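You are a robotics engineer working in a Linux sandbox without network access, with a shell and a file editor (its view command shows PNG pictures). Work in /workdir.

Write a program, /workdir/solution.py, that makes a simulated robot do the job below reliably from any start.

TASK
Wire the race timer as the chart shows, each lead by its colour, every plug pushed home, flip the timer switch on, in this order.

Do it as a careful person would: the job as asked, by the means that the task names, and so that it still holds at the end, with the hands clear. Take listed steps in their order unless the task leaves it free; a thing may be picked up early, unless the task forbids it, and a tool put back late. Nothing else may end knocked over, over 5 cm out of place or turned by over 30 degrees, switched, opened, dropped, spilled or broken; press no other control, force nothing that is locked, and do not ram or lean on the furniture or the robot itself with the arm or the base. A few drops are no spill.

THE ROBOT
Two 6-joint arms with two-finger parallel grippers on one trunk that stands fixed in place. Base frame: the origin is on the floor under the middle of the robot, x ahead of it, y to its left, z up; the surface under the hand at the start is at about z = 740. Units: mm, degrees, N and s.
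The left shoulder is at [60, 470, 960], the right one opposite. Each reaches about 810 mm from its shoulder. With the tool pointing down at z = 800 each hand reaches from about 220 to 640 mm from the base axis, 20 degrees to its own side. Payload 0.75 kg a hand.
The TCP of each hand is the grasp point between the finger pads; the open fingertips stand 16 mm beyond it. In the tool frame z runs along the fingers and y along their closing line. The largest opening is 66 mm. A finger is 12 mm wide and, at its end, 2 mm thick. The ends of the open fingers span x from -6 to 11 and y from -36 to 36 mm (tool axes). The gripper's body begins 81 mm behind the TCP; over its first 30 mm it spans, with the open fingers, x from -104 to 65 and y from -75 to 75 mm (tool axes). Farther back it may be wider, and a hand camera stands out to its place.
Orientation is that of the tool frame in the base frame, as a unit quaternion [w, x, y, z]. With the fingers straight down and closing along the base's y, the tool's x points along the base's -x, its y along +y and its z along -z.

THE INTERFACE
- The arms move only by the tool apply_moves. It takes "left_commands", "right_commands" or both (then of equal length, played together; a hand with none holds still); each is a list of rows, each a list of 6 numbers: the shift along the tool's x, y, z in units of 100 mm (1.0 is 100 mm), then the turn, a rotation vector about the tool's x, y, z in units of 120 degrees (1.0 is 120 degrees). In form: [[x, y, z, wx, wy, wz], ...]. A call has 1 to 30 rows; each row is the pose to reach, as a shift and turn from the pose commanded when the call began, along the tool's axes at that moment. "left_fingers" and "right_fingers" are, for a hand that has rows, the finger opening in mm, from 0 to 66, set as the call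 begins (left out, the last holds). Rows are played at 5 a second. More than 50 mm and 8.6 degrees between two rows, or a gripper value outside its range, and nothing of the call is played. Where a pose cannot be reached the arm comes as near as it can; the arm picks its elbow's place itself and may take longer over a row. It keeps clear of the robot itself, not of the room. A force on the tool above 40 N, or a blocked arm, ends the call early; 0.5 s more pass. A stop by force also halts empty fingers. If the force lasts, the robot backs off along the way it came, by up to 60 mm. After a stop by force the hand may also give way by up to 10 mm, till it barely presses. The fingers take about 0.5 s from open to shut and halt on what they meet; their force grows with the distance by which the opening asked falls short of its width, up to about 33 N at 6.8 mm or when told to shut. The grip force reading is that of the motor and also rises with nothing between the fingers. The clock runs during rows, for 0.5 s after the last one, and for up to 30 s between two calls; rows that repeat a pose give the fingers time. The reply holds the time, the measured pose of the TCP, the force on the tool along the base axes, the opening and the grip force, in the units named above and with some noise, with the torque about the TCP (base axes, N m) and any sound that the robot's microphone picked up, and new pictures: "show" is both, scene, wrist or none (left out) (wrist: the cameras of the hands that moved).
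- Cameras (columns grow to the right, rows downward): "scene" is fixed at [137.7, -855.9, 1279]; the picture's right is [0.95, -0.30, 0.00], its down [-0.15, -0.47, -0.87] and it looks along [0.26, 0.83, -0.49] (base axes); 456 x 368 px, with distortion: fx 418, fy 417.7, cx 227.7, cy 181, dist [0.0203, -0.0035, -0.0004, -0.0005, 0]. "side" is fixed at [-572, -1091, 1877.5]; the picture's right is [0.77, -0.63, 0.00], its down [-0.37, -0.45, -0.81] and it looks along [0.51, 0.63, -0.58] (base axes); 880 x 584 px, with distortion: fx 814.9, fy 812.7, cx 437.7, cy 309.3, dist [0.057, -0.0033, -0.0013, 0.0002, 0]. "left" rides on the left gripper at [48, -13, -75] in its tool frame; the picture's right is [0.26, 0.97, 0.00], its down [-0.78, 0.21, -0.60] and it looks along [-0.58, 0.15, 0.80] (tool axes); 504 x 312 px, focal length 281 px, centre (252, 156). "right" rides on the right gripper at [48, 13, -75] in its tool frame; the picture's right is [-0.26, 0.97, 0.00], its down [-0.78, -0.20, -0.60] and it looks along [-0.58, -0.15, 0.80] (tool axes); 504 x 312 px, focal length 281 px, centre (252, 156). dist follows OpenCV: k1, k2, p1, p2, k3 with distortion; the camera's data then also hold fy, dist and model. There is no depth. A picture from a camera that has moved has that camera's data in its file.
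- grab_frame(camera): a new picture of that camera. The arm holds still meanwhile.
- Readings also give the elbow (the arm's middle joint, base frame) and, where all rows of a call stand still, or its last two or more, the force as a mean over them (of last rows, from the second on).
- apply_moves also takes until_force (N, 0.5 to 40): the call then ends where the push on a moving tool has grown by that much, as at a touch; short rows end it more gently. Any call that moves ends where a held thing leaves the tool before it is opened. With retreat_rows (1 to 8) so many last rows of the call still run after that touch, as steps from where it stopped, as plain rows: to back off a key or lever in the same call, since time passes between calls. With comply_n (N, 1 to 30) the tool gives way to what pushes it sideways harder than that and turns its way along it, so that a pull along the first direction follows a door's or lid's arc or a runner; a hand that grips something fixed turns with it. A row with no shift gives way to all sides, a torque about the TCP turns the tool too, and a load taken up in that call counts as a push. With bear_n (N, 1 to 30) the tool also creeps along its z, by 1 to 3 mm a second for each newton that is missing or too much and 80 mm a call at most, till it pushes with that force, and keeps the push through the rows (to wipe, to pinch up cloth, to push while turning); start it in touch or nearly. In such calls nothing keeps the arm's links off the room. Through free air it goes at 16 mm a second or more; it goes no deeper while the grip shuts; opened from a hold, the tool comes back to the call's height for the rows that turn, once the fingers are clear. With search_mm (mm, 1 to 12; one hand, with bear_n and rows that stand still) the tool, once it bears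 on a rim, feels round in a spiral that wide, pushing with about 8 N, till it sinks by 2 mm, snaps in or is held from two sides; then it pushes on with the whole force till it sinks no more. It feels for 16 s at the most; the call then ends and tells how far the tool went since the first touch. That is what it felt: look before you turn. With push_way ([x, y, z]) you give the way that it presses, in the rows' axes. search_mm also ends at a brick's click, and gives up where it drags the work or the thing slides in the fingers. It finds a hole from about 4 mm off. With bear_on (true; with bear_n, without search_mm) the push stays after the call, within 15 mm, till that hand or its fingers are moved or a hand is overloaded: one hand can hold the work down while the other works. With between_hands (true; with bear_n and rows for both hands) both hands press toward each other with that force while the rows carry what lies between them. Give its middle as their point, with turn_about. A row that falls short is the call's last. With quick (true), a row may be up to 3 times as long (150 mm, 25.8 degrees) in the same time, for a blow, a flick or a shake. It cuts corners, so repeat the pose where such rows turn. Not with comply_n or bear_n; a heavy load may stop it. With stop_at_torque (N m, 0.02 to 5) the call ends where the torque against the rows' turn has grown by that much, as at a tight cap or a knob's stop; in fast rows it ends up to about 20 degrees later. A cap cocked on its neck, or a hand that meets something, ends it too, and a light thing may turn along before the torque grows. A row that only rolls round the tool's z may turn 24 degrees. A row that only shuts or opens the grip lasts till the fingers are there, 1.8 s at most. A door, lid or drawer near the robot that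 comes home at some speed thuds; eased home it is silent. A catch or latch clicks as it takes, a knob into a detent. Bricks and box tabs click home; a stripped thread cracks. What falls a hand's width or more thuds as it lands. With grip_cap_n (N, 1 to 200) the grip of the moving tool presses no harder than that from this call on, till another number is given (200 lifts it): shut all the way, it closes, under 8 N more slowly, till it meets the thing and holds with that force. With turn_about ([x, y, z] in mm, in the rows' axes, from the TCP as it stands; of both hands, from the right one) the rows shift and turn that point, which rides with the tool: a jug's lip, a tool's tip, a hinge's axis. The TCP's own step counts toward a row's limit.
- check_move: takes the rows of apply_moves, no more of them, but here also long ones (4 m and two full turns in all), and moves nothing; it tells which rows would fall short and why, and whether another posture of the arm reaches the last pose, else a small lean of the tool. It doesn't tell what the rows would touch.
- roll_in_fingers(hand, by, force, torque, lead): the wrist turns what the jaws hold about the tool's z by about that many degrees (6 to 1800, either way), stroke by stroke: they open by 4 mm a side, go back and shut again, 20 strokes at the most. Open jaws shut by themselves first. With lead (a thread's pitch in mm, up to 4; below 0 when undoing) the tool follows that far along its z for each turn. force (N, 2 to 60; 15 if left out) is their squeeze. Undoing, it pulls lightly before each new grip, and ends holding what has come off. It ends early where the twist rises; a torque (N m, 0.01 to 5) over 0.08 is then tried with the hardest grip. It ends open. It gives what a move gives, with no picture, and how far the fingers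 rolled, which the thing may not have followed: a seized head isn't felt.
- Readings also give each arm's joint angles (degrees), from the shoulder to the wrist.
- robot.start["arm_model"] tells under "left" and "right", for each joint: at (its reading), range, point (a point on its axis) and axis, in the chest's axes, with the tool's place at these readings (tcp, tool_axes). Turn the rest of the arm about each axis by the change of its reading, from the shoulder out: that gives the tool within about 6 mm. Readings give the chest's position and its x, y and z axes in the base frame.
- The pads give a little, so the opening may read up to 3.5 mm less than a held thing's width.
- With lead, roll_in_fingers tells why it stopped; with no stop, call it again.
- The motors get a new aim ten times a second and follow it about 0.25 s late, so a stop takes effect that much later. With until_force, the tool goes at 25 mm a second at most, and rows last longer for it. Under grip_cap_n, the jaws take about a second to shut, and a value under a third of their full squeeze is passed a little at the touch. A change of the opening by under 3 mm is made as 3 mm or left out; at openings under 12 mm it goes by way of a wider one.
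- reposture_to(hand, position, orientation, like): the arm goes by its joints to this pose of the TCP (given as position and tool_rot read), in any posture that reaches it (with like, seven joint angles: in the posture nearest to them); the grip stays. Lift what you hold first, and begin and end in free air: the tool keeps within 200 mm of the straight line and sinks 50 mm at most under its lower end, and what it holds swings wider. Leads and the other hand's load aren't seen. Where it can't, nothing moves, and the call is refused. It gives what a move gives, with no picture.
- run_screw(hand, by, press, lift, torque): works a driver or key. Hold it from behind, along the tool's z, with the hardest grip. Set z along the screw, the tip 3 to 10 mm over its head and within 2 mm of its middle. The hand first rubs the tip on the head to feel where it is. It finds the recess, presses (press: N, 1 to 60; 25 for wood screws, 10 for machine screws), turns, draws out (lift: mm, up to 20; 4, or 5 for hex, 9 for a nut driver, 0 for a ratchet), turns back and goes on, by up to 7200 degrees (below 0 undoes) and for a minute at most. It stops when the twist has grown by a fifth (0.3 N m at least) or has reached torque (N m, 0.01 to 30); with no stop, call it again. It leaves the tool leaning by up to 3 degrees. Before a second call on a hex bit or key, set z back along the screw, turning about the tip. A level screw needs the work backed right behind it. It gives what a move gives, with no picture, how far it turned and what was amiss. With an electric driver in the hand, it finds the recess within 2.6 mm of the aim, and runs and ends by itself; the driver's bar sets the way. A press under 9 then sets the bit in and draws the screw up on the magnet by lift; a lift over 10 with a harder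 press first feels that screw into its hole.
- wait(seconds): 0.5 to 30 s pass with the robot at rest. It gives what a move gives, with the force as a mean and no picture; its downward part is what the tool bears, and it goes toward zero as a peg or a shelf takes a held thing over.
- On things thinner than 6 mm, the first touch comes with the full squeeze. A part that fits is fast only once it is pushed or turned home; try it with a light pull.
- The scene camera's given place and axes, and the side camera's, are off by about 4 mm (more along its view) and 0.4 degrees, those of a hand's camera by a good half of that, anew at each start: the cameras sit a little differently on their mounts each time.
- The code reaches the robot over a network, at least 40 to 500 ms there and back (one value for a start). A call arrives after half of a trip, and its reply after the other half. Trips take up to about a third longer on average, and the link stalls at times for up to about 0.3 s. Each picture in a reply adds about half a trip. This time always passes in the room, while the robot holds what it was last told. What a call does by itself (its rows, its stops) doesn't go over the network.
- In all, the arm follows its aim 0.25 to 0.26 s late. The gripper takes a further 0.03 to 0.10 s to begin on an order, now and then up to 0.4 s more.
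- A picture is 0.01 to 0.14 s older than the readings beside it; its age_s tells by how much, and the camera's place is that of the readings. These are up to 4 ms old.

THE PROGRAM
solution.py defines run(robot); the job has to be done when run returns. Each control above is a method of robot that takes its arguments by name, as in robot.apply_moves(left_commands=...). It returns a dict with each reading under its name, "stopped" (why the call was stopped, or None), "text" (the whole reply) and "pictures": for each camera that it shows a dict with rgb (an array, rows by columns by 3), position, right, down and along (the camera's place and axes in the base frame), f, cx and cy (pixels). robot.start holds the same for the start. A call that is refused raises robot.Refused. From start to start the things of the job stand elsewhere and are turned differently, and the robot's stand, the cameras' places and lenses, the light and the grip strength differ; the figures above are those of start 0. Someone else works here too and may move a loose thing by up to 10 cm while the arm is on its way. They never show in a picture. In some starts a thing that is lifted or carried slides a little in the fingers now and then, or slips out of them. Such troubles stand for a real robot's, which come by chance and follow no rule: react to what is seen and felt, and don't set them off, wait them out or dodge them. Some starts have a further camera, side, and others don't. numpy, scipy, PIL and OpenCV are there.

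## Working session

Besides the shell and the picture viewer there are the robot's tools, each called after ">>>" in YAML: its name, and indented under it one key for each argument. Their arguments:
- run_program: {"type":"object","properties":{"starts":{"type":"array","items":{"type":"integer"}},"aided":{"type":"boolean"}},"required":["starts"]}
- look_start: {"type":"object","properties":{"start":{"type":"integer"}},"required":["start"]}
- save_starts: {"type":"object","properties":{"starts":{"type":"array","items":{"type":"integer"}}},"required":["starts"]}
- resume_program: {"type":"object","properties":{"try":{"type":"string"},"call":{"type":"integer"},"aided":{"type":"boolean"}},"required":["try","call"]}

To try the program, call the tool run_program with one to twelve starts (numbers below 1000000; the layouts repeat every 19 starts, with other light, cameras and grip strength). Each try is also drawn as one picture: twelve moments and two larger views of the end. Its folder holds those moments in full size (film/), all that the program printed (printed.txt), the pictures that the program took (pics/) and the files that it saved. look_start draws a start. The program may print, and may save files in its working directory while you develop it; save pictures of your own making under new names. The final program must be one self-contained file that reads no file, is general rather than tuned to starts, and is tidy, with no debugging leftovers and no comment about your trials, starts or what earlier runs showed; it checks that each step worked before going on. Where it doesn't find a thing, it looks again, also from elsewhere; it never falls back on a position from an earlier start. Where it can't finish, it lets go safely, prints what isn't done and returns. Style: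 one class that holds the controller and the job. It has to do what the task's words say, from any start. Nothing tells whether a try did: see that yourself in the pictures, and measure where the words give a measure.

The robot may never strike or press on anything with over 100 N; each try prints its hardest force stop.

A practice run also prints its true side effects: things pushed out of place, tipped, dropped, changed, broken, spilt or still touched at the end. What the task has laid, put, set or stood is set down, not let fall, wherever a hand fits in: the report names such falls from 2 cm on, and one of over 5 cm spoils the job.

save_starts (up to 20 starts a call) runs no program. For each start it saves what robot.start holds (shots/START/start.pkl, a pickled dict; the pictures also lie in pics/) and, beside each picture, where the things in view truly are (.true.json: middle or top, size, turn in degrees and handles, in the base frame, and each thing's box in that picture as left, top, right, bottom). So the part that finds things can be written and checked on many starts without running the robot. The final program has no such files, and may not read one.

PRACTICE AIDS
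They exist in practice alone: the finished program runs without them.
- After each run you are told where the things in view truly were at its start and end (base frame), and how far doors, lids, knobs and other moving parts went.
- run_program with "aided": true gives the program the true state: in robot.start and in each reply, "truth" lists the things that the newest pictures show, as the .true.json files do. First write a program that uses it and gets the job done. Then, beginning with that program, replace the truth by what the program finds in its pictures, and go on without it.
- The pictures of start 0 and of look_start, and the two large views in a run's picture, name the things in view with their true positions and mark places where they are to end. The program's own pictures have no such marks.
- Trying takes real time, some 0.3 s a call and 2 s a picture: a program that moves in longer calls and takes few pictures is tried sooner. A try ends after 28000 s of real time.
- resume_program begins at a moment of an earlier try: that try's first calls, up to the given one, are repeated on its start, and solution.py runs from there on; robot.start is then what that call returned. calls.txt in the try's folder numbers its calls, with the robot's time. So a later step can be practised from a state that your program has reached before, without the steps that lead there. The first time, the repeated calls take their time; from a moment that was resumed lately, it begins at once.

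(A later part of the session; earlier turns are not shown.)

```bash
cd /workdir; cat parts/b_see.py
```

```text
# ---------------------------------------------------------------- pictures

def make_view(picture):
    """A picture with its camera's lens and its pose as given, in the base frame."""
    axes = Rotation.from_matrix(np.transpose([picture["right"], picture["down"], picture["along"]]))
    rgb = np.ascontiguousarray(picture["rgb"])
    return {"pose": pose(picture["position"], axes.as_matrix()), "rgb": rgb,
            "f": np.array([picture["f"], picture.get("fy", picture["f"])]),
            "centre": np.array([picture["cx"], picture["cy"]]) - 0.5, "dist": picture.get("dist"),
            "even": cv2.GaussianBlur(16 * np.sqrt(rgb.astype(np.float32) + 4), (0, 0), 0.7),
            "hidden": np.zeros(rgb.shape[:2], bool)}


def project(view, points, camera=None):
    camera = view["pose"] if camera is None else camera
    local = (np.asarray(points, float) - camera[:3, 3]) @ camera[:3, :3]
    flat = local[..., :2] / np.maximum(local[..., 2:], 1.0)
    if view["dist"] is not None:
        k1, k2, p1, p2 = view["dist"][:4]
        x, y = flat[..., 0], flat[..., 1]
        r = np.minimum(x * x + y * y, 2.0)
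        gain = 1 + k1 * r + k2 * r * r
        flat = np.stack([x * gain + 2 * p1 * x * y + p2 * (r + 2 * x * x),
                         y * gain + p1 * (r + 2 * y * y) + 2 * p2 * x * y], -1)
    return flat * view["f"] + view["centre"]


def in_sight(view, pixels, border=3):
    """Which pixels lie in the picture and are not hidden by the robot's own hand."""
    height, width = view["hidden"].shape
    column, row = np.moveaxis(np.round(np.clip(pixels, -1e4, 1e4)).astype(int), -1, 0)
    inside = (column >= border) & (column < width - border) & (row >= border) & (row < height - border)
    return inside & ~view["hidden"][np.clip(row, 0, height - 1), np.clip(column, 0, width - 1)]


def sample(image, pixels):
    """The image's values at any array of (column, row) places."""
    flat = pixels.reshape(-1, 2).astype(np.float32)
    padded = np.vstack([flat, np.zeros((512 - len(flat) % 512, 2), np.float32)]).reshape(-1, 512, 2)
    values = cv2.remap(image, padded, None, cv2.INTER_LINEAR, borderMode=cv2.BORDER_REPLICATE)
    return values.reshape((-1,) + image.shape[2:])[:len(flat)].reshape(pixels.shape[:-1] + image.shape[2:])


def finger_mask(hand, opening, shape, margin):
    mask = np.zeros(shape, np.uint8)
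    openings = sorted(FINGER_OUTLINES)
    for finger in (0, 1):
        outlines = np.array([FINGER_OUTLINES[known][finger] for known in openings], float)
        outline = np.apply_along_axis(lambda values: np.interp(opening, openings, values), 0, outlines)
        cv2.fillPoly(mask, [np.round(outline).astype(np.int32)], 1)
    mask = cv2.dilate(mask, cv2.getStructuringElement(cv2.MORPH_ELLIPSE, (2 * margin + 1,) * 2)) > 0
    return mask if hand == "left" else mask[:, ::-1].copy()


def block_edges(low, high, radius, eye, spacing):
    """Points on the edges of a rounded block that the eye sees, their tangents and weights."""
    points, tangents, weights = [], [], []
    for along in range(3):
        first, second = (along + 1) % 3, (along + 2) % 3
        span = high[along] - low[along] - 2.4 * radius
        count = max(2, int(span / spacing))
        for side_1, side_2 in ((-1, -1), (-1, 1), (1, -1), (1, 1)):
            line = np.zeros((count, 3))
            line[:, along] = low[along] + 1.2 * radius + span * (np.arange(count) + 0.5) / count
            line[:, first] = high[first] - radius if side_1 > 0 else low[first] + radius
            line[:, second] = high[second] - radius if side_2 > 0 else low[second] + radius
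            sight = eye - line[0]
            sees_1, sees_2 = side_1 * sight[first] > radius, side_2 * sight[second] > radius
            if not (sees_1 or sees_2):
                continue
            normal = np.zeros(3)
            if sees_1 and sees_2:
                normal[[first, second]] = side_1, side_2
            else:
                sign = side_1 * side_2 * (1 if sees_1 else -1)
                normal[[first, second]] = -sign * sight[second], sign * sight[first]
            points.append(line + radius * normal / np.linalg.norm(normal))
            tangents.append(np.tile(np.eye(3)[along], (count, 1)))
            weights.append(np.full(count, 0.5 if sees_1 and sees_2 else 1.0))
    return np.vstack(points), np.vstack(tangents), np.concatenate(weights)


def behind_block(points, eye, low, high):
    rays = np.where(np.abs(points - eye) < 1e-9, 1e-9, points - eye)
    one, other = (low - eye) / rays, (high - eye) / rays
    enter, leave = np.minimum(one, other).max(-1), np.maximum(one, other).min(-1)
    return (enter < leave) & (enter < 1) & (leave > 0)


def edge_normals(view, points, tangents, camera=None):
    pixels = project(view, points, camera)
    along = project(view, points + 0.5 * tangents, camera) - pixels
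    along /= np.linalg.norm(along, axis=1, keepdims=True) + 1e-9
    return pixels, np.c_[-along[:, 1], along[:, 0]]


def find_edges(view, pixels, normals, reach):
    """The clearest edge within reach across each pixel: where it is, and its contrast."""
    steps = np.arange(-reach - 1, reach + 1.01, 0.5)
    across = pixels[:, None] + normals[:, None] * steps[:, None]
    along = np.c_[normals[:, 1], -normals[:, 0]][:, None]
    profile = sum(sample(view["even"], across + along * side) for side in (-1.5, 0, 1.5)) / 3
    slope, steps = np.linalg.norm(profile[:, 2:] - profile[:, :-2], axis=2), steps[1:-1]
    merit = np.minimum(slope, 25 + 0.2 * slope) * np.exp(-0.5 * (steps / reach) ** 2)
    merit[:, 1:-1] *= (slope[:, 1:-1] >= slope[:, 2:]) & (slope[:, 1:-1] >= slope[:, :-2])
    merit[:, [0, -1]] = 0
    rows, best = np.arange(len(pixels)), np.clip(merit.argmax(1), 1, len(steps) - 2)
    distance = steps[best] + 0.5 * peak(slope[rows, best - 1], slope[rows, best], slope[rows, best + 1])
    found = pixels + normals * distance[:, None]
    return found, slope[rows, best] * ((merit[rows, best] > 2.5) & in_sight(view, found))


def peak(before, top, after):
    """Place of the peak of a parabola through three neighbouring values."""
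    return 0.5 * np.clip((before - after) / np.minimum(before - 2 * top + after, -1e-9), -1, 1)


def robust_fit(residuals, weights, scale, values, information):
    """Values that keep weighted residuals small, outliers aside, against a prior centred on zero."""
    for _ in range(4):
        errors = residuals(values)
        jacobian = np.transpose([(residuals(values + change) - errors) / 1e-3
                                 for change in 1e-3 * np.eye(len(values))])
        trust = weights ** 2 / (1 + (errors / scale) ** 2)
        gained = jacobian.T @ (jacobian * trust[:, None])
        values = values - np.linalg.solve(gained + information,
                                          jacobian.T @ (trust * errors) + information @ values)
    return values, gained, residuals(values)


def fit_mount(view):
    """How far a hand's camera sits from its given place, by the open fingertips; the view is in tool axes."""
    corners = np.array([(11.2, 42.2, 0), (TIP_REAR, 35, 15.7), (TIP_REAR, 33, 15.7),
                        (TIP_FRONT, 33, 15.7), (-4.5, 33, 0)])
    lines = [corners[[first, first + 1]] * (1, side, 1) for side in (-1, 1) for first in (0, 2, 3)]
    points = np.vstack([np.linspace(*line, 12)[2:-2] for line in lines])
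    tangents = np.repeat([unit(line[1] - line[0]) for line in lines], 8, axis=0)
    normals = edge_normals(view, points, tangents)[1]
    shifts = np.reshape(np.meshgrid(*[np.arange(-9.0, 9.1)] * 3), (3, -1)).T
    pixels = project(view, points - shifts[:, None])
    grey = cv2.GaussianBlur(view["even"].mean(2), (0, 0), 1.0)
    contrast = np.abs(sample(grey, pixels + 1.5 * normals) - sample(grey, pixels - 1.5 * normals))
    shift = shifts[np.minimum(contrast, 30).mean(1).argmax()]
    for reach in (4, 2, 2):
        found, contrast = find_edges(view, project(view, points - shift), normals, reach)
        shift = robust_fit(lambda values: ((project(view, points - values) - found) * normals).sum(1),
                           np.minimum(1, contrast / 10), 0.3 * reach, shift, np.eye(3) / 9)[0]
    return shift


# ---------------------------------------------------------------- finding the boxes

def box_bounds():
    return [(np.array([0, y - width / 2, BOX_FOOT]), np.array([BOX_DEPTH, y + width / 2, BOX_HEIGHT]))
            for _, y, width in BOXES]


def socket_place(name):
    return np.array([0.0, SOCKETS[name][0], SOCKET_HEIGHT])


def box_edges(camera, spacing):
    eye, bounds, parts = camera[:3, 3], box_bounds(), []
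    for index, (low, high) in enumerate(bounds):
        points, tangents, weights = block_edges(low, high, BOX_RADIUS, eye, spacing)
        seen = (points - eye) @ camera[:3, 2] > 30
        for other in bounds[:index] + bounds[index + 1:]:
            seen &= ~behind_block(points, eye, *other)
        parts.append((points[seen], tangents[seen], (weights * np.where(points[:, 2] < 5, 0.6, 1))[seen]))
    return [np.concatenate(part) for part in zip(*parts)]


def find_hole(view, camera, name, reach):
    """The pixel of an empty socket within reach (mm) of where the camera pose puts it, or None."""
    middle, colour = socket_place(name), SOCKETS[name][1]
    sight = middle - camera[:3, 3]
    distance = np.linalg.norm(sight)
    half_width, half_height = HOLES[colour]
    if sight[0] < 0.3 * distance or distance > 330 or sight @ camera[:3, 2] < 30:
        return None
    zoom = 4
    columns, rows, slack = int((half_width + 2.5) * zoom), int((half_height + 2.5) * zoom), int(reach * zoom)
    y, z = np.meshgrid(np.arange(-columns - slack, columns + slack + 1) / zoom,
                       np.arange(-rows - slack, rows + slack + 1) / zoom)
    face = sample(view["rgb"].astype(np.float32).mean(2),
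                  project(view, middle + np.stack([0 * y, y, z], -1), camera))
    y, z = y[slack:-slack, slack:-slack], z[slack:-slack, slack:-slack]
    outside = (np.maximum(abs(y) - half_width, abs(z) - half_height) if colour == "grey"
               else np.hypot(y, z) - half_width)
    light = (outside > 0) & (outside < 0.8) if name == "battery" else outside > 0
    pattern = cv2.GaussianBlur(light.astype(np.float32), (0, 0), 0.8 * zoom * distance / view["f"][0])
    match = cv2.matchTemplate(face, pattern, cv2.TM_CCOEFF_NORMED)
    _, likeness, _, (column, row) = cv2.minMaxLoc(match)
    if likeness < 0.7 or not (0 < column < 2 * slack and 0 < row < 2 * slack):
        return None
    middle = middle + np.array([0, column + peak(*match[row, column - 1:column + 2]) - slack,
                                row + peak(*match[row - 1:row + 2, column]) - slack]) / zoom
    corners = [(0, a * half_width, b * half_height) for a in (-1, 1) for b in (-1, 1)]
    return project(view, middle, camera) if in_sight(view, project(view, middle + corners, camera)).all() else None


def search_boxes(view, spread):
    """The turn of the camera, of up to spread degrees, that lays the boxes' edges on the picture's."""
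    camera = view["pose"]
    smooth = cv2.GaussianBlur(view["even"], (0, 0), 1.0)
    right, down = cv2.Sobel(smooth, -1, 1, 0) / 8, cv2.Sobel(smooth, -1, 0, 1) / 8
    maps = []
    for angle in np.arange(12) * np.pi / 12:
        across = np.linalg.norm(right * np.cos(angle) + down * np.sin(angle), axis=2)
        along = np.linalg.norm(down * np.cos(angle) - right * np.sin(angle), axis=2)
        edge = np.clip((across - 1.5 * along) / 12, 0, 1) * ~view["hidden"]
        maps.append(cv2.GaussianBlur(cv2.dilate(edge, np.ones((3, 3), np.uint8)), (0, 0), 1.5))
    maps = np.pad(maps, ((0, 0), (1, 1), (1, 1)))
    points, tangents, _ = box_edges(camera, 10)
    pixels, normals = edge_normals(view, points, tangents)
    near = (np.abs(pixels - view["centre"]) < view["centre"] + 50).all(1)
    slant = np.round(np.arctan2(normals[near, 1], normals[near, 0]) / np.pi * 12).astype(int) % 12
    local = place(inverse(camera), points[near]).astype(np.float32)
    grid = np.arange(-spread, spread + 0.1, 0.7)
    turns = np.reshape(np.meshgrid(grid, grid, np.arange(-4, 5) * spread / 6), (3, -1)).T
    best = (-1.0, None)
    for depth in (0.0, -1.2 * spread, 1.2 * spread):
        turned = (local - np.float32([0, 0, depth])) @ turn(turns).astype(np.float32)
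        pixels = np.round(turned[..., :2] / turned[..., 2:] * view["f"] + view["centre"]).astype(int) + 1
        scores = maps[slant, np.clip(pixels[..., 1], 0, maps.shape[1] - 1),
                      np.clip(pixels[..., 0], 0, maps.shape[2] - 1)].sum(1)
        if scores.max() > best[0]:
            best = (scores.max(), np.r_[camera[:3, 2] * depth, camera[:3, :3] @ turns[scores.argmax()]])
    return best[1]


def fit_boxes(view, step, covariance, reaches, empty):
    """Correct the camera's pose by the boxes' edges and empty sockets.

    Gives the step from the view's pose, the information gained, how many edge points fit,
    how many were looked for, and the sockets that were found.
    """
    for reach in reaches:
        camera = nudge(view["pose"], step)
        points, tangents, weights = box_edges(camera, 4)
        pixels, normals = edge_normals(view, points, tangents, camera)
        seen = in_sight(view, pixels)
        points, pixels, normals, weights = points[seen], pixels[seen], normals[seen], weights[seen]
        found, contrast = find_edges(view, pixels, normals, reach)
        holes = {name: find_hole(view, camera, name, 0.7 * reach + 0.5) for name in empty}
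        holes = {name: pixel for name, pixel in holes.items() if pixel is not None}
        places = np.reshape([socket_place(name) for name in holes], (-1, 3))
        spots = np.reshape(list(holes.values()), (-1, 2))

        def residuals(values):
            moved = nudge(view["pose"], values)
            return np.r_[((project(view, points, moved) - found) * normals).sum(1),
                         (project(view, places, moved) - spots).ravel()]

        trust = np.r_[0.5 * weights * np.minimum(1, contrast / 10), np.full(spots.size, 4.0)]
        step, gained, errors = robust_fit(residuals, trust, 0.3 * reach, step, np.linalg.inv(covariance))
    fitting = ((np.abs(errors[:len(points)]) < 1.0) & (contrast > 0)).sum()
    return step, gained, fitting, len(points), list(holes)


def colour_maps(rgb):
    """How much each pixel looks like each colour of the job, from 0 to 1."""
    level = np.log(cv2.GaussianBlur(rgb.astype(np.float32), (0, 0), 0.6) + 12)
    lit = level.mean(2) > np.median(level.mean(2))
    plain = lit & (np.ptp(level, axis=2) < 0.35)
    level = level - np.median(level[plain if plain.any() else lit], axis=0)
    red, green, blue = np.moveaxis(level, -1, 0)
    ramp = lambda values, low, high: np.clip((values - low) / (high - low), 0, 1)
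    neutral = 1 - ramp(np.ptp(level, axis=2), 0.25, 0.45)
    return {"red": ramp(red - np.maximum(green, blue), 0.35, 0.65),
            "blue": ramp(blue - red, 0.35, 0.7) * ramp(blue - green, 0.1, 0.25),
            "green": ramp(green - np.maximum(red, blue), 0.2, 0.45),
            "yellow": ramp(green - blue, 0.45, 0.8) * ramp(red - green, -0.1, 0.05),
            "black": ramp(-level.max(2), 0.6, 0.9) * neutral,
            "white": ramp(level.min(2), -0.3, 0.15) * neutral,
            "grey": neutral * (1 - ramp(-level.max(2), 0.8, 1.1))}


def guess_boxes(views, table):
    """The pose of the boxes' frame in the base frame that fits their colours in the views best."""
    spots = {colour: np.array([(x, y + side * width, z) for side in np.linspace(-0.4, 0.4, 5)
                               for x, z in ((0, 15), (0, 45), (12, BOX_HEIGHT), (55, BOX_HEIGHT))])
             for colour, y, width in BOXES}
    worth = {"yellow": 1.5, "black": 0.5, "white": 0.7, "grey": 0.3, "green": 2.0}
    maps = [colour_maps(view["rgb"]) for view in views]
    best = np.array([520.0, 0.0, 0.0])
    for spans, counts, blur in (((240, 320, 24), (25, 33, 9), 3.0), ((20, 20, 4), (11, 11, 9), 1.5)):
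        guesses = best + np.reshape(np.meshgrid(*map(np.linspace, np.negative(spans), spans, counts)), (3, -1)).T
        axes = turn(guesses[:, 2:] * (0, 0, 1))
        origins = np.c_[guesses[:, :2], np.full(len(guesses), table)]
        scores = np.zeros(len(guesses))
        for colour, points in spots.items():
            points = np.einsum("nij,pj->npi", axes, points) + origins[:, None]
            for view, likeness in zip(views, maps):
                pixels = project(view, points)
                values = sample(cv2.GaussianBlur(likeness[colour], (0, 0), blur), pixels)
                scores += view.get("worth", 1.0) * worth[colour] * (values * in_sight(view, pixels)).mean(1)
        best = guesses[scores.argmax()]
    return heading_pose((best[0], best[1], table), best[2]), scores.max()
```

```bash
cd /workdir; cat parts/c_plug.py parts/d_ctl.py; cat tmp/devjob.py; cat solution.py
```

```text
# ---------------------------------------------------------------- finding the plugs

# A plug's frame lies in the middle of its body, x toward its tip and z up.
BODY_LENGTH, BODY_HEIGHT, BODY_RADIUS, SLEEVE_LENGTH = 26.0, 13.0, 2.0, 10.0
# Width of the body and length of the pin of each lead's plugs.
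PLUGS = {"yellow": (13.0, 14.0), "red": (13.0, 14.0), "blue": (13.0, 14.0),
         "black": (13.0, 10.0), "grey": (18.0, 9.0)}


def body_half(colour):
    return np.array([BODY_LENGTH, PLUGS[colour][0], BODY_HEIGHT]) / 2


def plug_edges(colour, eye):
    """Points on the edges of a plug's body and sleeve that an eye in its frame sees."""
    half = body_half(colour)
    points, tangents, weights = block_edges(-half, half, BODY_RADIUS, eye, 1.0)
    weights = np.where(weights < 1, 0.3, 1.0)
    side = np.array([0, eye[2], -eye[1]]) / np.hypot(eye[1], eye[2])
    back = np.tile(np.linspace(1.5, SLEEVE_LENGTH - 1, 6), 2)[:, None]
    sleeve = (-half[0] - back) * (1, 0, 0) + side * (3.7 - 0.12 * back) * np.repeat([[1], [-1]], 6, 0)
    seen = ~behind_block(sleeve, eye, -half, half)
    sleeve_reach = np.array([[-half[0] - SLEEVE_LENGTH - 15, -3.9, -3.9], [-half[0] - 0.2, 3.9, 3.9]])
    clear = ~behind_block(points, eye, *sleeve_reach)
    return (np.vstack([points[clear], sleeve[seen]]),
            np.vstack([tangents[clear], np.tile((1.0, 0, 0), (seen.sum(), 1))]),
            np.r_[weights[clear], np.full(seen.sum(), 0.4)])


def fit_plug(view, colour, expected, covariance, start, reaches):
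    """A plug's pose by its edges, as a step in the expected pose's own axes.

    Gives the step, the information gained, and the shares of its outline that fit and that are in sight.
    """
    step = np.array(start, float)
    for reach in reaches:
        plug = expected @ nudge(np.eye(4), step)
        points, tangents, weights = plug_edges(colour, place(inverse(plug), view["pose"][:3, 3]))
        pixels, normals = edge_normals(view, points, tangents, inverse(plug) @ view["pose"])
        seen = in_sight(view, pixels)
        shown = seen[weights == 1].mean()
        points, pixels, normals, weights = points[seen], pixels[seen], normals[seen], weights[seen]
        found, contrast = find_edges(view, pixels, normals, reach)

        def residuals(values):
            moved = place(expected @ nudge(np.eye(4), values), points)
            return ((project(view, moved) - found) * normals).sum(1)

        step, gained, errors = robust_fit(residuals, weights * np.minimum(1, contrast / 8), 0.3 * reach,
                                          step, np.linalg.inv(covariance))
    outline = weights == 1
    fitting = ((np.abs(errors) < 1.0) & (contrast > 0))[outline].sum() / max(1, outline.sum())
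    return step, gained, fitting, shown


# ---------------------------------------------------------------- the controller and the job

# What is unknown about an arm, with its spread: joint offsets, sag under load, play,
# a fixed offset at the tool, and a remainder that holds only near the present posture.
ARM_SPREADS = np.r_[[1.0, 1.0, 1.0, 2.5, 2.5, 3.0], [0.0, 0.1, 0.25, 1.0, 1.0, 0.0],
                    [0.0, 0.2, 0.2, 0.4, 0.4, 0.0], [2.0, 2.0, 2.0, 0.5, 0.5, 0.5],
                    [1.5, 1.5, 1.5, 0.3, 0.3, 0.3]]
BASE_SPREADS = np.array([25.0, 25.0, 3.0, 3.0])
ARM_SLOTS = {"left": slice(4, 34), "right": slice(34, 64)}
# The shares of a run-up's length that are still to go, row by row.
RUN_UP = (1, 1, 0.8, 0.6, 0.45, 0.3, 0.2, 0.1, 0.04, 0, 0)
UP, INWARD = np.array([0.0, 0.0, 1.0]), np.array([1.0, 0.0, 0.0])


class Setback(Exception):
    """A step did not work out."""


class RaceTimerJob:
    """Keeps track of where the hands truly are, moves them, and does the job."""

    def __init__(self, robot):
        self.robot = robot
        self.reply = robot.start
        self.shoulders = {hand: np.add(robot.start["arm_model"][hand]["point"][1], self.reply["chest position"])
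                          for hand in HANDS}
        self.base = np.eye(4)
        self.errors = np.zeros(64)
        self.covariance = np.diag(np.r_[BASE_SPREADS, ARM_SPREADS, ARM_SPREADS] ** 2) + 1e-8 * np.eye(64)
        self.given_mounts = {hand: inverse(self.reading(hand)) @ make_view(self.reply["pictures"][hand])["pose"]
                             for hand in HANDS}
        self.mounts = dict(self.given_mounts)
        self.aims = {hand: self.reading(hand) for hand in HANDS}
        self.lags = {hand: np.zeros(6) for hand in HANDS}
        self.filled = set()
        self.loose = {colour: [] for colour in PLUGS}
        self.held = None

    # ------------------------------------------------------------ where the hands are

    def reading(self, hand):
        w, x, y, z = self.reply[hand + "_tool_rot"]
        return pose(self.reply[hand + "_position"], Rotation.from_quat([x, y, z, w]).as_matrix())

    def angles(self, hand, reading=None):
        return backward(self.shoulders[hand], self.reading(hand) if reading is None else reading)

    def opening(self, hand):
        return self.reply[hand + "_gripper_width"]

    def base_pose(self):
        return heading_pose(self.errors[:3], self.errors[3]) @ self.base

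    def true_tool(self, hand, reading):
        """Where the tool truly is for a reading, and how that depends on the estimated errors."""
        offsets, sag, play, at_tool, remainder = self.errors[ARM_SLOTS[hand]].reshape(5, 6)
        angles = self.angles(hand, reading)
        loads = joint_loads(*forward(self.shoulders[hand], angles))
        leaning = np.tanh(loads / 0.03)
        bent, points, axes = forward(self.shoulders[hand], angles + offsets + sag * loads + play * leaning)
        base = self.base_pose()
        tool = nudge(base @ bent @ nudge(np.eye(4), at_tool), remainder)
        joints = lever(axes @ base[:3, :3].T, tool[:3, 3] - place(base, points))
        jacobian = np.zeros((6, 64))
        jacobian[:3, :3] = np.eye(3)
        jacobian[:, 3:4] = lever([UP], [tool[:3, 3] - self.errors[:3]])
        jacobian[:, ARM_SLOTS[hand]] = np.hstack([joints, joints * loads, joints * leaning,
                                                  np.kron(np.eye(2), tool[:3, :3]), np.eye(6)])
        return tool, jacobian

    def tool(self, hand):
        return self.true_tool(hand, self.reading(hand))[0]

    def rough_angles(self, hand, target):
        """About the joint readings at which the tool truly is at target."""
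        offsets, sag, play = self.errors[ARM_SLOTS[hand]].reshape(5, 6)[:3]
        angles = self.angles(hand, inverse(self.base_pose()) @ target)
        loads = joint_loads(*forward(self.shoulders[hand], angles))
        return angles - offsets - sag * loads - play * np.tanh(loads / 0.03)

    def solve(self, hand, target):
        """The reading at which the tool truly is at target."""
        goal = target
        for _ in range(3):
            reading = forward(self.shoulders[hand], self.rough_angles(hand, goal))[0]
            miss = offset(self.true_tool(hand, reading)[0], target)
            goal = nudge(goal, miss)
        return reading

    def learn(self, jacobian, step, information):
        """Take in a measured step from the expected pose, with the information it carries."""
        spread = self.covariance @ jacobian.T
        gain = spread @ np.linalg.solve(information @ jacobian @ spread + np.eye(len(step)), information)
        self.errors = self.errors + gain @ step
        self.covariance = self.covariance - gain @ spread.T
        self.covariance = (self.covariance + self.covariance.T) / 2

    def take(self, hand, reply):
        """Make a reply the present state; what was learnt of a posture fades as the arm leaves it."""
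        before = self.angles(hand)
        self.reply = reply
        kept = np.exp(-(0.3 + np.linalg.norm(self.angles(hand) - before)) / 150.0)
        slots = np.arange(ARM_SLOTS[hand].stop - 6, ARM_SLOTS[hand].stop)
        self.errors[slots] *= kept
        self.covariance[slots] *= kept
        self.covariance[:, slots] *= kept
        self.covariance[slots, slots] += (1 - kept ** 2) * ARM_SPREADS[-6:] ** 2

    # ------------------------------------------------------------ looking

    def view(self, hand):
        """A picture from a hand at rest, posed where that hand is believed to be."""
        view = make_view(self.robot.grab_frame(camera=hand)["pictures"][hand])
        view["hand"], view["reading"] = hand, view["pose"] @ inverse(self.given_mounts[hand])
        view["hidden"] = finger_mask(hand, self.opening(hand), view["hidden"].shape, 10)
        self.pose_view(view)
        return view

    def pose_view(self, view):
        """Set a view's pose by the present estimate; gives its dependence on the errors."""
        tool, jacobian = self.true_tool(view["hand"], view["reading"])
        view["tool"], view["pose"] = tool, tool @ self.mounts[view["hand"]]
        jacobian[:3] += np.radians(np.cross(jacobian[3:].T, view["pose"][:3, 3] - tool[:3, 3]).T)
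        return jacobian

    def take_bearings(self, view, step=None):
        """Correct the estimate by the boxes in a view. Gives the sockets seen, or None if nothing fits."""
        jacobian = self.pose_view(view)
        noise = np.diag([0.15, 0.15, 0.15, 0.05, 0.05, 0.05]) ** 2
        covariance = jacobian @ self.covariance @ jacobian.T + noise
        reaches = (3, 2, 2) if step is None else (7, 5, 3, 2, 2)
        empty = [name for name in SOCKETS if name not in self.filled]
        step, gained, fitting, sought, holes = fit_boxes(
            view, np.zeros(6) if step is None else step, covariance, reaches, empty)
        view["fit"] = (step, fitting, sought, holes)
        if (fitting < 25 or fitting < 0.45 * sought) and not holes:
            return None
        gained = gained + 1e-6 * np.eye(6)
        measured = step + np.linalg.solve(gained, np.linalg.solve(covariance, step))
        self.learn(jacobian, measured, np.linalg.inv(np.linalg.inv(gained) + noise))
        self.pose_view(view)
        return holes

    # ------------------------------------------------------------ moving

    def play(self, hand, aims, fingers=None):
        """Play aims (commanded poses in the base frame) as rows. Gives whether all were played."""
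        rows = [self.aims[hand]]
        for aim in aims:
            step = offset(rows[-1], aim)
            count = 1 + int(max(np.linalg.norm(step[:3]) / 45.0, np.linalg.norm(step[3:]) / 8.0))
            rows += [nudge(rows[-1], step * (index + 1) / count) for index in range(count)]
        for first in range(1, len(rows), 30):
            steps = [offset(np.eye(4), inverse(self.aims[hand]) @ row) for row in rows[first:first + 30]]
            order = {hand + "_commands": (np.array(steps) / (100, 100, 100, 120, 120, 120)).tolist()}
            if fingers is not None:
                order[hand + "_fingers"] = float(fingers)
            self.take(hand, self.robot.apply_moves(**order))
            self.aims[hand] = self.reading(hand) if self.reply["stopped"] else rows[first:first + 30][-1]
            if self.reply["stopped"]:
                return False
        return True

    def line(self, hand, start, end, pace):
        """Aims that take the tool along a straight line while the wrist's joints turn evenly."""
        first, last = self.angles(hand, start), self.angles(hand, end)
        count = 1 + int(max(np.linalg.norm(end[:3, 3] - start[:3, 3]) / pace, np.abs(last - first).max() / 7.0))
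        aims = []
        for share in np.arange(1, count) / count:
            axes = forward(self.shoulders[hand], first + share * (last - first))[0][:3, :3]
            angles = self.angles(hand, pose(start[:3, 3] + share * (end[:3, 3] - start[:3, 3]), axes))
            angles[1:3] = np.clip(angles[1:3], JOINT_RANGES[1:3, 0] + 2, JOINT_RANGES[1:3, 1] - 2)
            aims.append(forward(self.shoulders[hand], angles)[0])
        return aims + [end]

    def clearance(self, tool, opening):
        points = place(tool, hand_points(opening))
        return min(distance_to(OBSTACLES, points), distance_to(BASE_PLATE, place(inverse(self.base_pose()), points)))

    def travel(self, hand, stops, height, pace=35.0, fingers=None):
        """Take the tool through true poses, between them at no less than a height and clear of the boxes."""
        opening = max(self.opening(hand), fingers or 0)
        stops = [self.tool(hand)] + list(stops)
        room = min(12.0, min(self.clearance(stop, opening) for stop in stops) - 1.0)
        for level in height + np.arange(0, 200, 20):
            raised = [shifted(stop, z=max(0, level - stop[2, 3])) for stop in stops]
            aims = [self.aims[hand]]
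            for stop in raised[bool(stops[0][2, 3] > level - 5):] + stops[-1:] * bool(stops[-1][2, 3] < level):
                aims += self.line(hand, aims[-1], self.solve(hand, stop), pace)
            if all(self.clearance(self.true_tool(hand, aim)[0], opening) > room for aim in aims[2:]):
                break
        if not self.play(hand, aims[1:] + aims[-1:], fingers):
            raise Setback("the %s arm was stopped on its way" % hand)

    def run_up(self, hand, target, way, length, fingers=None, then=()):
        """Come to a true pose along a given way, so that the joints' friction lags alike each time.

        Gives the aim, and how far the tool stays behind it beyond the lag known so far.
        """
        aim = nudge(self.solve(hand, target), self.lags[hand])
        back = -length * (self.base_pose()[:3, :3].T @ way)
        aims = [shifted(aim, *(back * share)) for share in RUN_UP]
        if not self.play(hand, self.line(hand, self.aims[hand], aims[0], 20.0) + aims, fingers):
            raise Setback("the %s arm was stopped near its goal" % hand)
        return aim, offset(self.reading(hand), aim) - self.lags[hand]

    def loaded(self, hand, aim, point, force):
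        """The aim at which the soft joints leave the tool where it is while a point of it pushes with a force."""
        angles = self.angles(hand, aim)
        tool, points, axes = forward(self.shoulders[hand], angles)
        torques = np.cross(axes, place(tool, point) - points) @ (self.base_pose()[:3, :3].T @ force) / 1000.0
        return forward(self.shoulders[hand], angles + torques / JOINT_STIFFNESS)[0]

    def rest_pose(self, hand):
        return self.base_pose() @ tool_pose((290, 400 * SIDE[hand], TABLE_HEIGHT + 230), 0, 10)

    def park(self, hand):
        if np.linalg.norm(offset(self.tool(hand), self.rest_pose(hand))[:3]) > 40:
            self.travel(hand, [self.rest_pose(hand)], 130)

    def calibrate(self):
        """Find the boxes, the cameras' true mounts, and how far each arm is from its readings."""
        views = {name: make_view(picture) for name, picture in self.reply["pictures"].items()}
        for hand in HANDS:
            views[hand].update(hidden=finger_mask(hand, 66, views[hand]["hidden"].shape, 8), worth=0.4)
        self.base = inverse(guess_boxes(list(views.values()), TABLE_HEIGHT)[0])
        for hand in HANDS:
            self.park(hand)
        for hand in HANDS:
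            side = SIDE[hand]
            tips = self.view(hand)
            tips.update(pose=self.given_mounts[hand], hidden=tips["hidden"] & False,
                        even=np.maximum(tips["even"], views[hand]["even"]))
            self.mounts[hand] = shifted(self.given_mounts[hand], *fit_mount(tips))
            for index, (x, y, z, heading, tilt) in enumerate((
                    (-130, 40, 150, -10, 20), (-110, 230, 130, 0, 30),
                    (-110, 100, 130, -50, 20), (-130, 180, 140, 35, 20))):
                self.travel(hand, [tool_pose((x, side * y, z), side * heading, tilt)], 120)
                view = self.view(hand)
                self.take_bearings(view, search_boxes(view, 9 if index < 1 else 4))
            self.park(hand)
import sys, pickle, time; sys.path.insert(0,'/workdir')
from core import *
np.set_printoptions(precision=1,suppress=True,linewidth=200)
class Dev(RaceTimerJob):
    def __init__(s,robot,state=None):
        if state: s.__dict__.update(pickle.load(open(state,'rb'))); s.robot=robot; s.reply=robot.start
        else: super().__init__(robot); s.truth0=robot.start.get('truth')
        s.views=[]; s.calls=[]; s.talk=False
    def mark(s,name):
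        print('MARK',name,s.reply['clock']); pickle.dump({k:v for k,v in s.__dict__.items() if k not in('robot','reply','views','calls')},open(name+'.pkl','wb'))
    def view(s,hand,tag=None):
        v=super().view(hand); v['tag']=tag; v['open']=s.opening(hand); v['clock']=s.reply['clock']; v['base']=s.base_pose(); s.views.append(v); return v
    def play(s,hand,aims,rest=0,**o):
        r=super().play(hand,aims,rest,**o)
        s.calls.append((hand,s.aims[hand],s.reading(hand),s.angles(hand),{k:v for k,v in r.items() if k not in('pictures',)},o))
        if s.talk:
            extra=[l for l in r['text'].split('\n') if not l.startswith(('left','right','chest','clock'))]
            print(f"{r['clock']:.1f}",hand[0],'aim-read',offset(s.reading(hand),s.aims[hand]),'true',s.tool(hand)[:3,3],'T',r[hand+'_ft_torque'],'F',r[hand+'_force'],'w',s.opening(hand),r[hand+'_grip_force'],extra)
        return r
    def truth(s):
        r=s.robot.grab_frame(camera='side'); T=r.get('truth',[])
        return T
    def save(s):
        pickle.dump(dict(views=[{k:v for k,v in w.items() if k!='even'} for w in s.views],calls=s.calls,errors=s.errors,cov=s.covariance,base=s.base,mounts=s.mounts,chains=s.chains,truth=s.truth0),open('log.pkl','wb'))
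    def origin(s):
        sw=[t for t in s.truth0 if 'switch' in t['name']][0]['centre']; return np.array([sw[0]-48,sw[1]+47,740])
    def true_plugs(s,colour):
        T=s.truth(); o=[]
        for t in T:
            if t['name']==colour+' plug': o.append((np.array(t['centre'])-s.origin(),t.get('yaw'),t.get('tilt')))
        return o
import sys; sys.path.insert(0,'/workdir/tmp')
from devjob import *
K=np.array([1.25,4.6,4.0,1.1,1.8,.5])
def run(robot):
    j=Dev(robot,'/workdir/runs/005_start0/m1.pkl'); h='right'; name='timer lane 2'
    try:
        j.aims[h]=shifted(j.aims[h],z=9.5); grip=inverse(j.hold)
        H=socket_place(name); ch=j.chains[h]
        def look(tag):
            v=j.view(h,tag); v['hidden']=finger_mask(h,12,(312,504),1); 
            st,g,f,sh=fit_plug(dict(v,hidden=v['hidden']&False),'blue',v['tool']@grip,np.diag([5,1.5,3,.5,3,.5])**2,np.zeros(6),(9,7,5,3,2,2))
            return v,grip@nudge(np.eye(4),st)
        def runup(tip,ray,lag):
            T=pose(tip-(27,0,0))@inverse(grip); rd,q=j.solve(h,T,j.angles(h)); A=nudge(rd,lag)
            j.play(h,[shifted(A,*(-ray*25*s)) for s in [1,1,1,.8,.6,.45,.3,.2,.1,.04,0,0]])
            return offset(j.reading(h),A),A
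        def loaded(B,F):
            qb=backward(ch,B,j.angles(h)); t,pts,axs=forward(ch,qb); J=lever(axs,place(t@grip,(27,0,0))-pts)
            return B@inverse(t)@forward(ch,qb+(J[:3].T@F)*180/np.pi/1000/K)[0]
        tip=lambda: place(j.tool(h)@grip,(27,0,0))-H
        lag=np.zeros(6); ray=np.array([.84,0,-.54])
        for i in range(2):
            lag,A=runup(H+(-16,0,0),ray,lag); v,grip=look('ref'); j.take_bearings(v)
        ray=place(j.tool(h)@grip,(27,0,0))-v['pose'][:3,3]; ray/=np.linalg.norm(ray)
        lags=[runup(H-3*ray,ray,lag)[0] for i in range(2)]; lag0=np.mean(lags,0); F0=np.array(j.reply[h+'_force'])
        lag,A=runup(H+4.5*ray+(0,-.9,.35),ray,lag0); t0=tip(); B=nudge(j.reading(h),lag0); 
        for F in (4,8,10,12,14,16,18,20):
            j.glide(h,loaded(shifted(B,x=max(0,tip()[0]-t0[0])),(F,0,0)),pace=8); v,g=look(f'F{F}')
            print(F,tip()-t0,np.round(j.reply[h+"_force"]-F0),offset(j.reading(h),j.aims[h])[:3],offset(grip,g)[[0,2,4]],j.true_plugs('blue')[0],[l for l in j.reply['text'].split('\n') if not l.startswith(('left','right','chest','clock'))])
            if j.reply['stopped'] or tip()[0]-t0[0]>11.5: break
        if j.reply['stopped']: j.aims[h]=j.reading(h)
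        else: j.glide(h,nudge(j.reading(h),0*lag0),pace=12)
        look('relaxed'); print(tip()-t0,j.true_plugs('blue')[0])
        j.play(h,[j.aims[h]],rest=2,fingers=26); look('open'); print(tip()-t0,j.true_plugs('blue')[0])
        j.glide(h,shifted(j.aims[h],x=-15,z=35),pace=10); j.view(h,'up'); print(j.true_plugs('blue')[0])
    finally: j.save()
```

View /workdir/start0/pics/000_side.png

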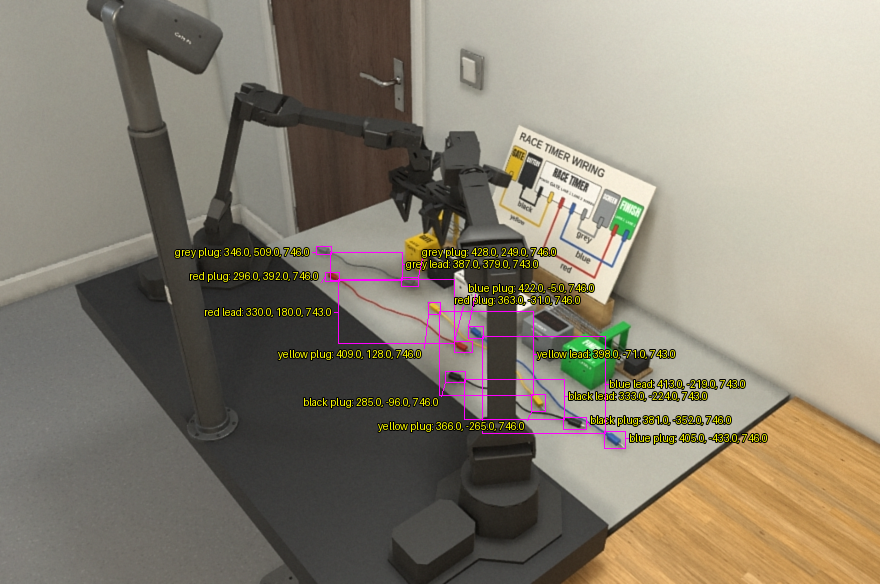

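```bash
cd /workdir; cat tmp/v.py tmp/zoom.py tmp/f.py tmp/plot.py; ls tmp; ls runs; ls shots/0 shots/0/pics; python3 -c "
import json
t=json.load(open('shots/0/pics/000_side.true.json')) if True else None
print(json.dumps(t)[:2500])
"; for s in $(seq 0 18); do ls shots/$s/pics | grep -c side.png; done | tr '\n' ' '
```

```text
import sys,pickle,numpy as np,cv2
from PIL import Image
D=pickle.load(open(sys.argv[1]+'/log.pkl','rb')); V=D['views']
sel=[V[int(a)] for a in sys.argv[2:]]
ims=[]
for a,v in zip(sys.argv[2:],sel):
    im=(255*(v['rgb']/255.)**.7).astype(np.uint8).copy(); cv2.putText(im,f"{a} {v['tag']} {v['clock']:.0f}",(2,305),0,.45,(255,0,255)); ims.append(im)
while len(ims)%3 and len(ims)>3: ims.append(ims[0]*0)
Image.fromarray(np.vstack([np.hstack(ims[i:i+3]) for i in range(0,len(ims),3)])).save('/workdir/tmp/z.png')
import sys,pickle,numpy as np,cv2
from PIL import Image
D=pickle.load(open(sys.argv[1]+'/log.pkl','rb')); V=D['views']
idx=[int(a) for a in sys.argv[2:]] or range(len(V)); ims=[]
for a in idx:
    v=V[a]; c=(252 if v['hand']=='right' else 252); im=(255*(v['rgb'][50:230,c-60:c+60]/255.)**.8).astype(np.uint8)
    im=cv2.resize(im,None,fx=2.5,fy=2.5,interpolation=cv2.INTER_CUBIC); cv2.putText(im,f"{a} {v['tag']}",(2,14),0,.5,(255,0,255)); ims.append(im)
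n=6
while len(ims)%n and len(ims)>n: ims.append(ims[0]*0)
Image.fromarray(np.vstack([np.hstack(ims[i:i+n]) for i in range(0,len(ims),n)])).save('/workdir/tmp/z.png')
import sys; sys.path.insert(0,'/workdir')
from core import *; import pickle
from PIL import Image
np.set_printoptions(precision=2,suppress=True,linewidth=200)
def even(v): v['even']=cv2.GaussianBlur(16 * np.sqrt(v['rgb'].astype(np.float32) + 4), (0, 0), 0.7); return v
def draw(v,colour,P,z=4,h=62):
    c=project(v,P[:3,3]); M=np.array([[z,0,-z*(c[0]-h)],[0,z,-z*(c[1]-h)]])
    im=cv2.warpAffine((255*(v['rgb']/255.)**.7).astype(np.uint8),M,(2*h*z,2*h*z),flags=cv2.INTER_CUBIC)
    pts=plug_edges(colour,place(inverse(P),v['pose'][:3,3]))[0]
    for u in project(v,place(P,np.vstack([pts,[(13+PLUGS[colour][1],0,0)]]))): cv2.circle(im,tuple(np.round(M@np.r_[u,1]).astype(int)),1,(255,0,255),-1)
    return im
if __name__=='__main__':
    D=pickle.load(open('runs/004_start0/log.pkl','rb')); O=np.array([480,35,740]); out=[]
    t=[t for t in D['truth'] if t['name']=='blue plug' and abs(t['yaw'])<90][0]
    P=heading_pose(np.array(t['centre'])-O+[0,0,.5],t['yaw']+90)@pose((-2,0,0))
    for v in D['views'][-3:]:
        even(v); v['hidden']=finger_mask('right',30,(312,504),3)
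        st,g,f,sh=fit_plug(v,'blue',P,np.diag([10,10,10,1,1,3.])**2,[-2,0,-3,0,0,0],(9,7,5,3,2,2))
        print(st,np.sqrt(np.diag(np.linalg.inv(g))),f,sh, 'in tool',(inverse(v['tool'])@P@nudge(np.eye(4),st))[:3,3]); out.append(draw(v,'blue',P@nudge(np.eye(4),st)))
    Image.fromarray(np.hstack(out)).save('tmp/z.png')
import numpy as np, cv2
def plot(series,W=500,H=300,title='',ylim=None):
    im=np.full((H,W,3),255,np.uint8); xs=np.concatenate([s[0] for s in series]); ys=np.concatenate([s[1] for s in series])
    x0,x1,y0,y1=xs.min(),xs.max(),*(ylim or (ys.min(),ys.max())); cols=[(0,0,0),(255,0,0),(0,0,255),(0,160,0),(200,0,200),(200,150,0),(0,180,180)]
    f=lambda x,y:(int(30+(W-40)*(x-x0)/(x1-x0+1e-9)),int(H-15-(H-30)*(y-y0)/(y1-y0+1e-9)))
    st=10**np.floor(np.log10((y1-y0)/2+1e-9)); st*=2 if (y1-y0)/st>10 else 1
    for y in np.arange(np.ceil(y0/st),np.floor(y1/st)+1)*st: cv2.line(im,f(x0,y),f(x1,y),(220,220,220)); cv2.putText(im,'%g'%round(y,3),(0,f(x0,y)[1]),0,.35,(0,0,0))
    for k,(x,y) in enumerate(series):
        p=np.array([f(a,b) for a,b in zip(x,y)],np.int32); cv2.polylines(im,[p],False,cols[k%7],1,cv2.LINE_AA)
        for a in p: cv2.circle(im,tuple(a),1,cols[k%7],-1)
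    cv2.putText(im,title,(40,12),0,.45,(0,0,0)); return im
__pycache__
a.py
b.py
ba.py
c.py
crop.py
d.py
dev.py
devjob.py
e.py
f.py
fit.py
g.py
g2.py
geo.py
h.py
i.py
j.py
kin.py
m.png
mont.py
plot.py
res.pkl
res2.pkl
sheet.py
sheet0.png
sheet12.png
sheet18.png
sheet6.png
tr.py
v.py
views.pkl
z.png
zoom.py
002_start0
003_start0
003_start1
003_start7
004_start0
005_start0
006_start0
007_start0
007_start5
008_start0
009_start0
010_start0
011_start0
012_start0
013_start0
shots/0:
pics
start.pkl

shots/0/pics:
000_left.json
000_left.png
000_left.true.json
000_right.json
000_right.png
000_right.true.json
000_scene.json
000_scene.png
000_scene.true.json
000_side.json
000_side.png
000_side.true.json
{"time_s": 0.0, "things": [{"name": "red lead", "centre": [330.0, 180.0, 743.0], "corners": [[299.0, 369.0, 746.0], [360.0, -8.0, 746.0], [360.0, -8.0, 746.0], [299.0, 369.0, 746.0]], "top_z": 746.0, "box": [338, 279, 454, 343]}, {"name": "red plug", "centre": [296.0, 392.0, 746.0], "size": [13.0, 13.0, 50.0], "yaw": 9.0, "tilt": 90, "foot_top_z": [740.0, 753.0], "box": [325, 272, 339, 281]}, {"name": "red plug", "centre": [363.0, -31.0, 746.0], "size": [13.0, 13.0, 50.0], "yaw": -171.0, "tilt": 90, "foot_top_z": [740.0, 753.0], "box": [454, 341, 472, 352]}, {"name": "black lead", "centre": [333.0, -224.0, 743.0], "corners": [[293.0, -115.0, 746.0], [373.0, -333.0, 746.0], [373.0, -333.0, 746.0], [293.0, -115.0, 746.0]], "top_z": 746.0, "box": [464, 379, 564, 419]}, {"name": "black plug", "centre": [285.0, -96.0, 746.0], "size": [13.0, 13.0, 46.0], "yaw": 20.0, "tilt": 90, "foot_top_z": [740.0, 753.0], "box": [445, 371, 465, 382]}, {"name": "black plug", "centre": [381.0, -352.0, 746.0], "size": [13.0, 13.0, 46.0], "yaw": -160.0, "tilt": 90, "foot_top_z": [740.0, 753.0], "box": [563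, 417, 586, 429]}, {"name": "grey lead", "centre": [387.0, 379.0, 743.0], "corners": [[352.0, 489.0, 746.0], [422.0, 268.0, 746.0], [422.0, 268.0, 746.0], [352.0, 489.0, 746.0]], "top_z": 746.0, "box": [330, 252, 402, 280]}, {"name": "grey plug", "centre": [346.0, 509.0, 746.0], "size": [18.0, 13.0, 45.0], "yaw": 18.0, "tilt": 90, "foot_top_z": [740.0, 753.0], "box": [316, 246, 331, 254]}, {"name": "grey plug", "centre": [428.0, 249.0, 746.0], "size": [18.0, 13.0, 45.0], "yaw": -162.0, "tilt": 90, "foot_top_z": [740.0, 753.0], "box": [401, 277, 418, 286]}, {"name": "blue lead", "centre": [413.0, -219.0, 743.0], "corners": [[405.0, -410.0, 746.0], [405.0, -410.0, 746.0], [421.0, -28.0, 746.0], [421.0, -28.0, 746.0]], "top_z": 746.0, "box": [482, 336, 605, 433]}, {"name": "blue plug", "centre": [422.0, -5.0, 746.0], "size": [13.0, 13.0, 50.0], "yaw": -2.0, "tilt": 90, "foot_top_z": [740.0, 753.0], "box": [468, 326, 483, 338]}, {"name": "blue plug", "centre": [405.0, -433.0, 746.0], "size": [13.0, 13.0, 50.0], "yaw": 179.0, "tilt": 90, "foot_top_z": [740.0, 753.0], "box": [604, 431, 625, 448]}, {"name": "yellow lead", "centre": [398.0, -71.0, 743.0], "corners": [[372.0, -243.0, 746.0], [372.0, -243.0, 746.0], [409.0, 105.0, 746.0], [409.0, 105.0, 746.0]], "top_z": 746.0, "box": [439, 311, 533, 395]}, {"name": "yellow plug", "centre": [409.0, 128.0, 746.0], "size": [13.0, 13.0, 50.0
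1 1 1 1 1 1 1 1 1 1 1 1 1 1 1 1 1 1 1 
```

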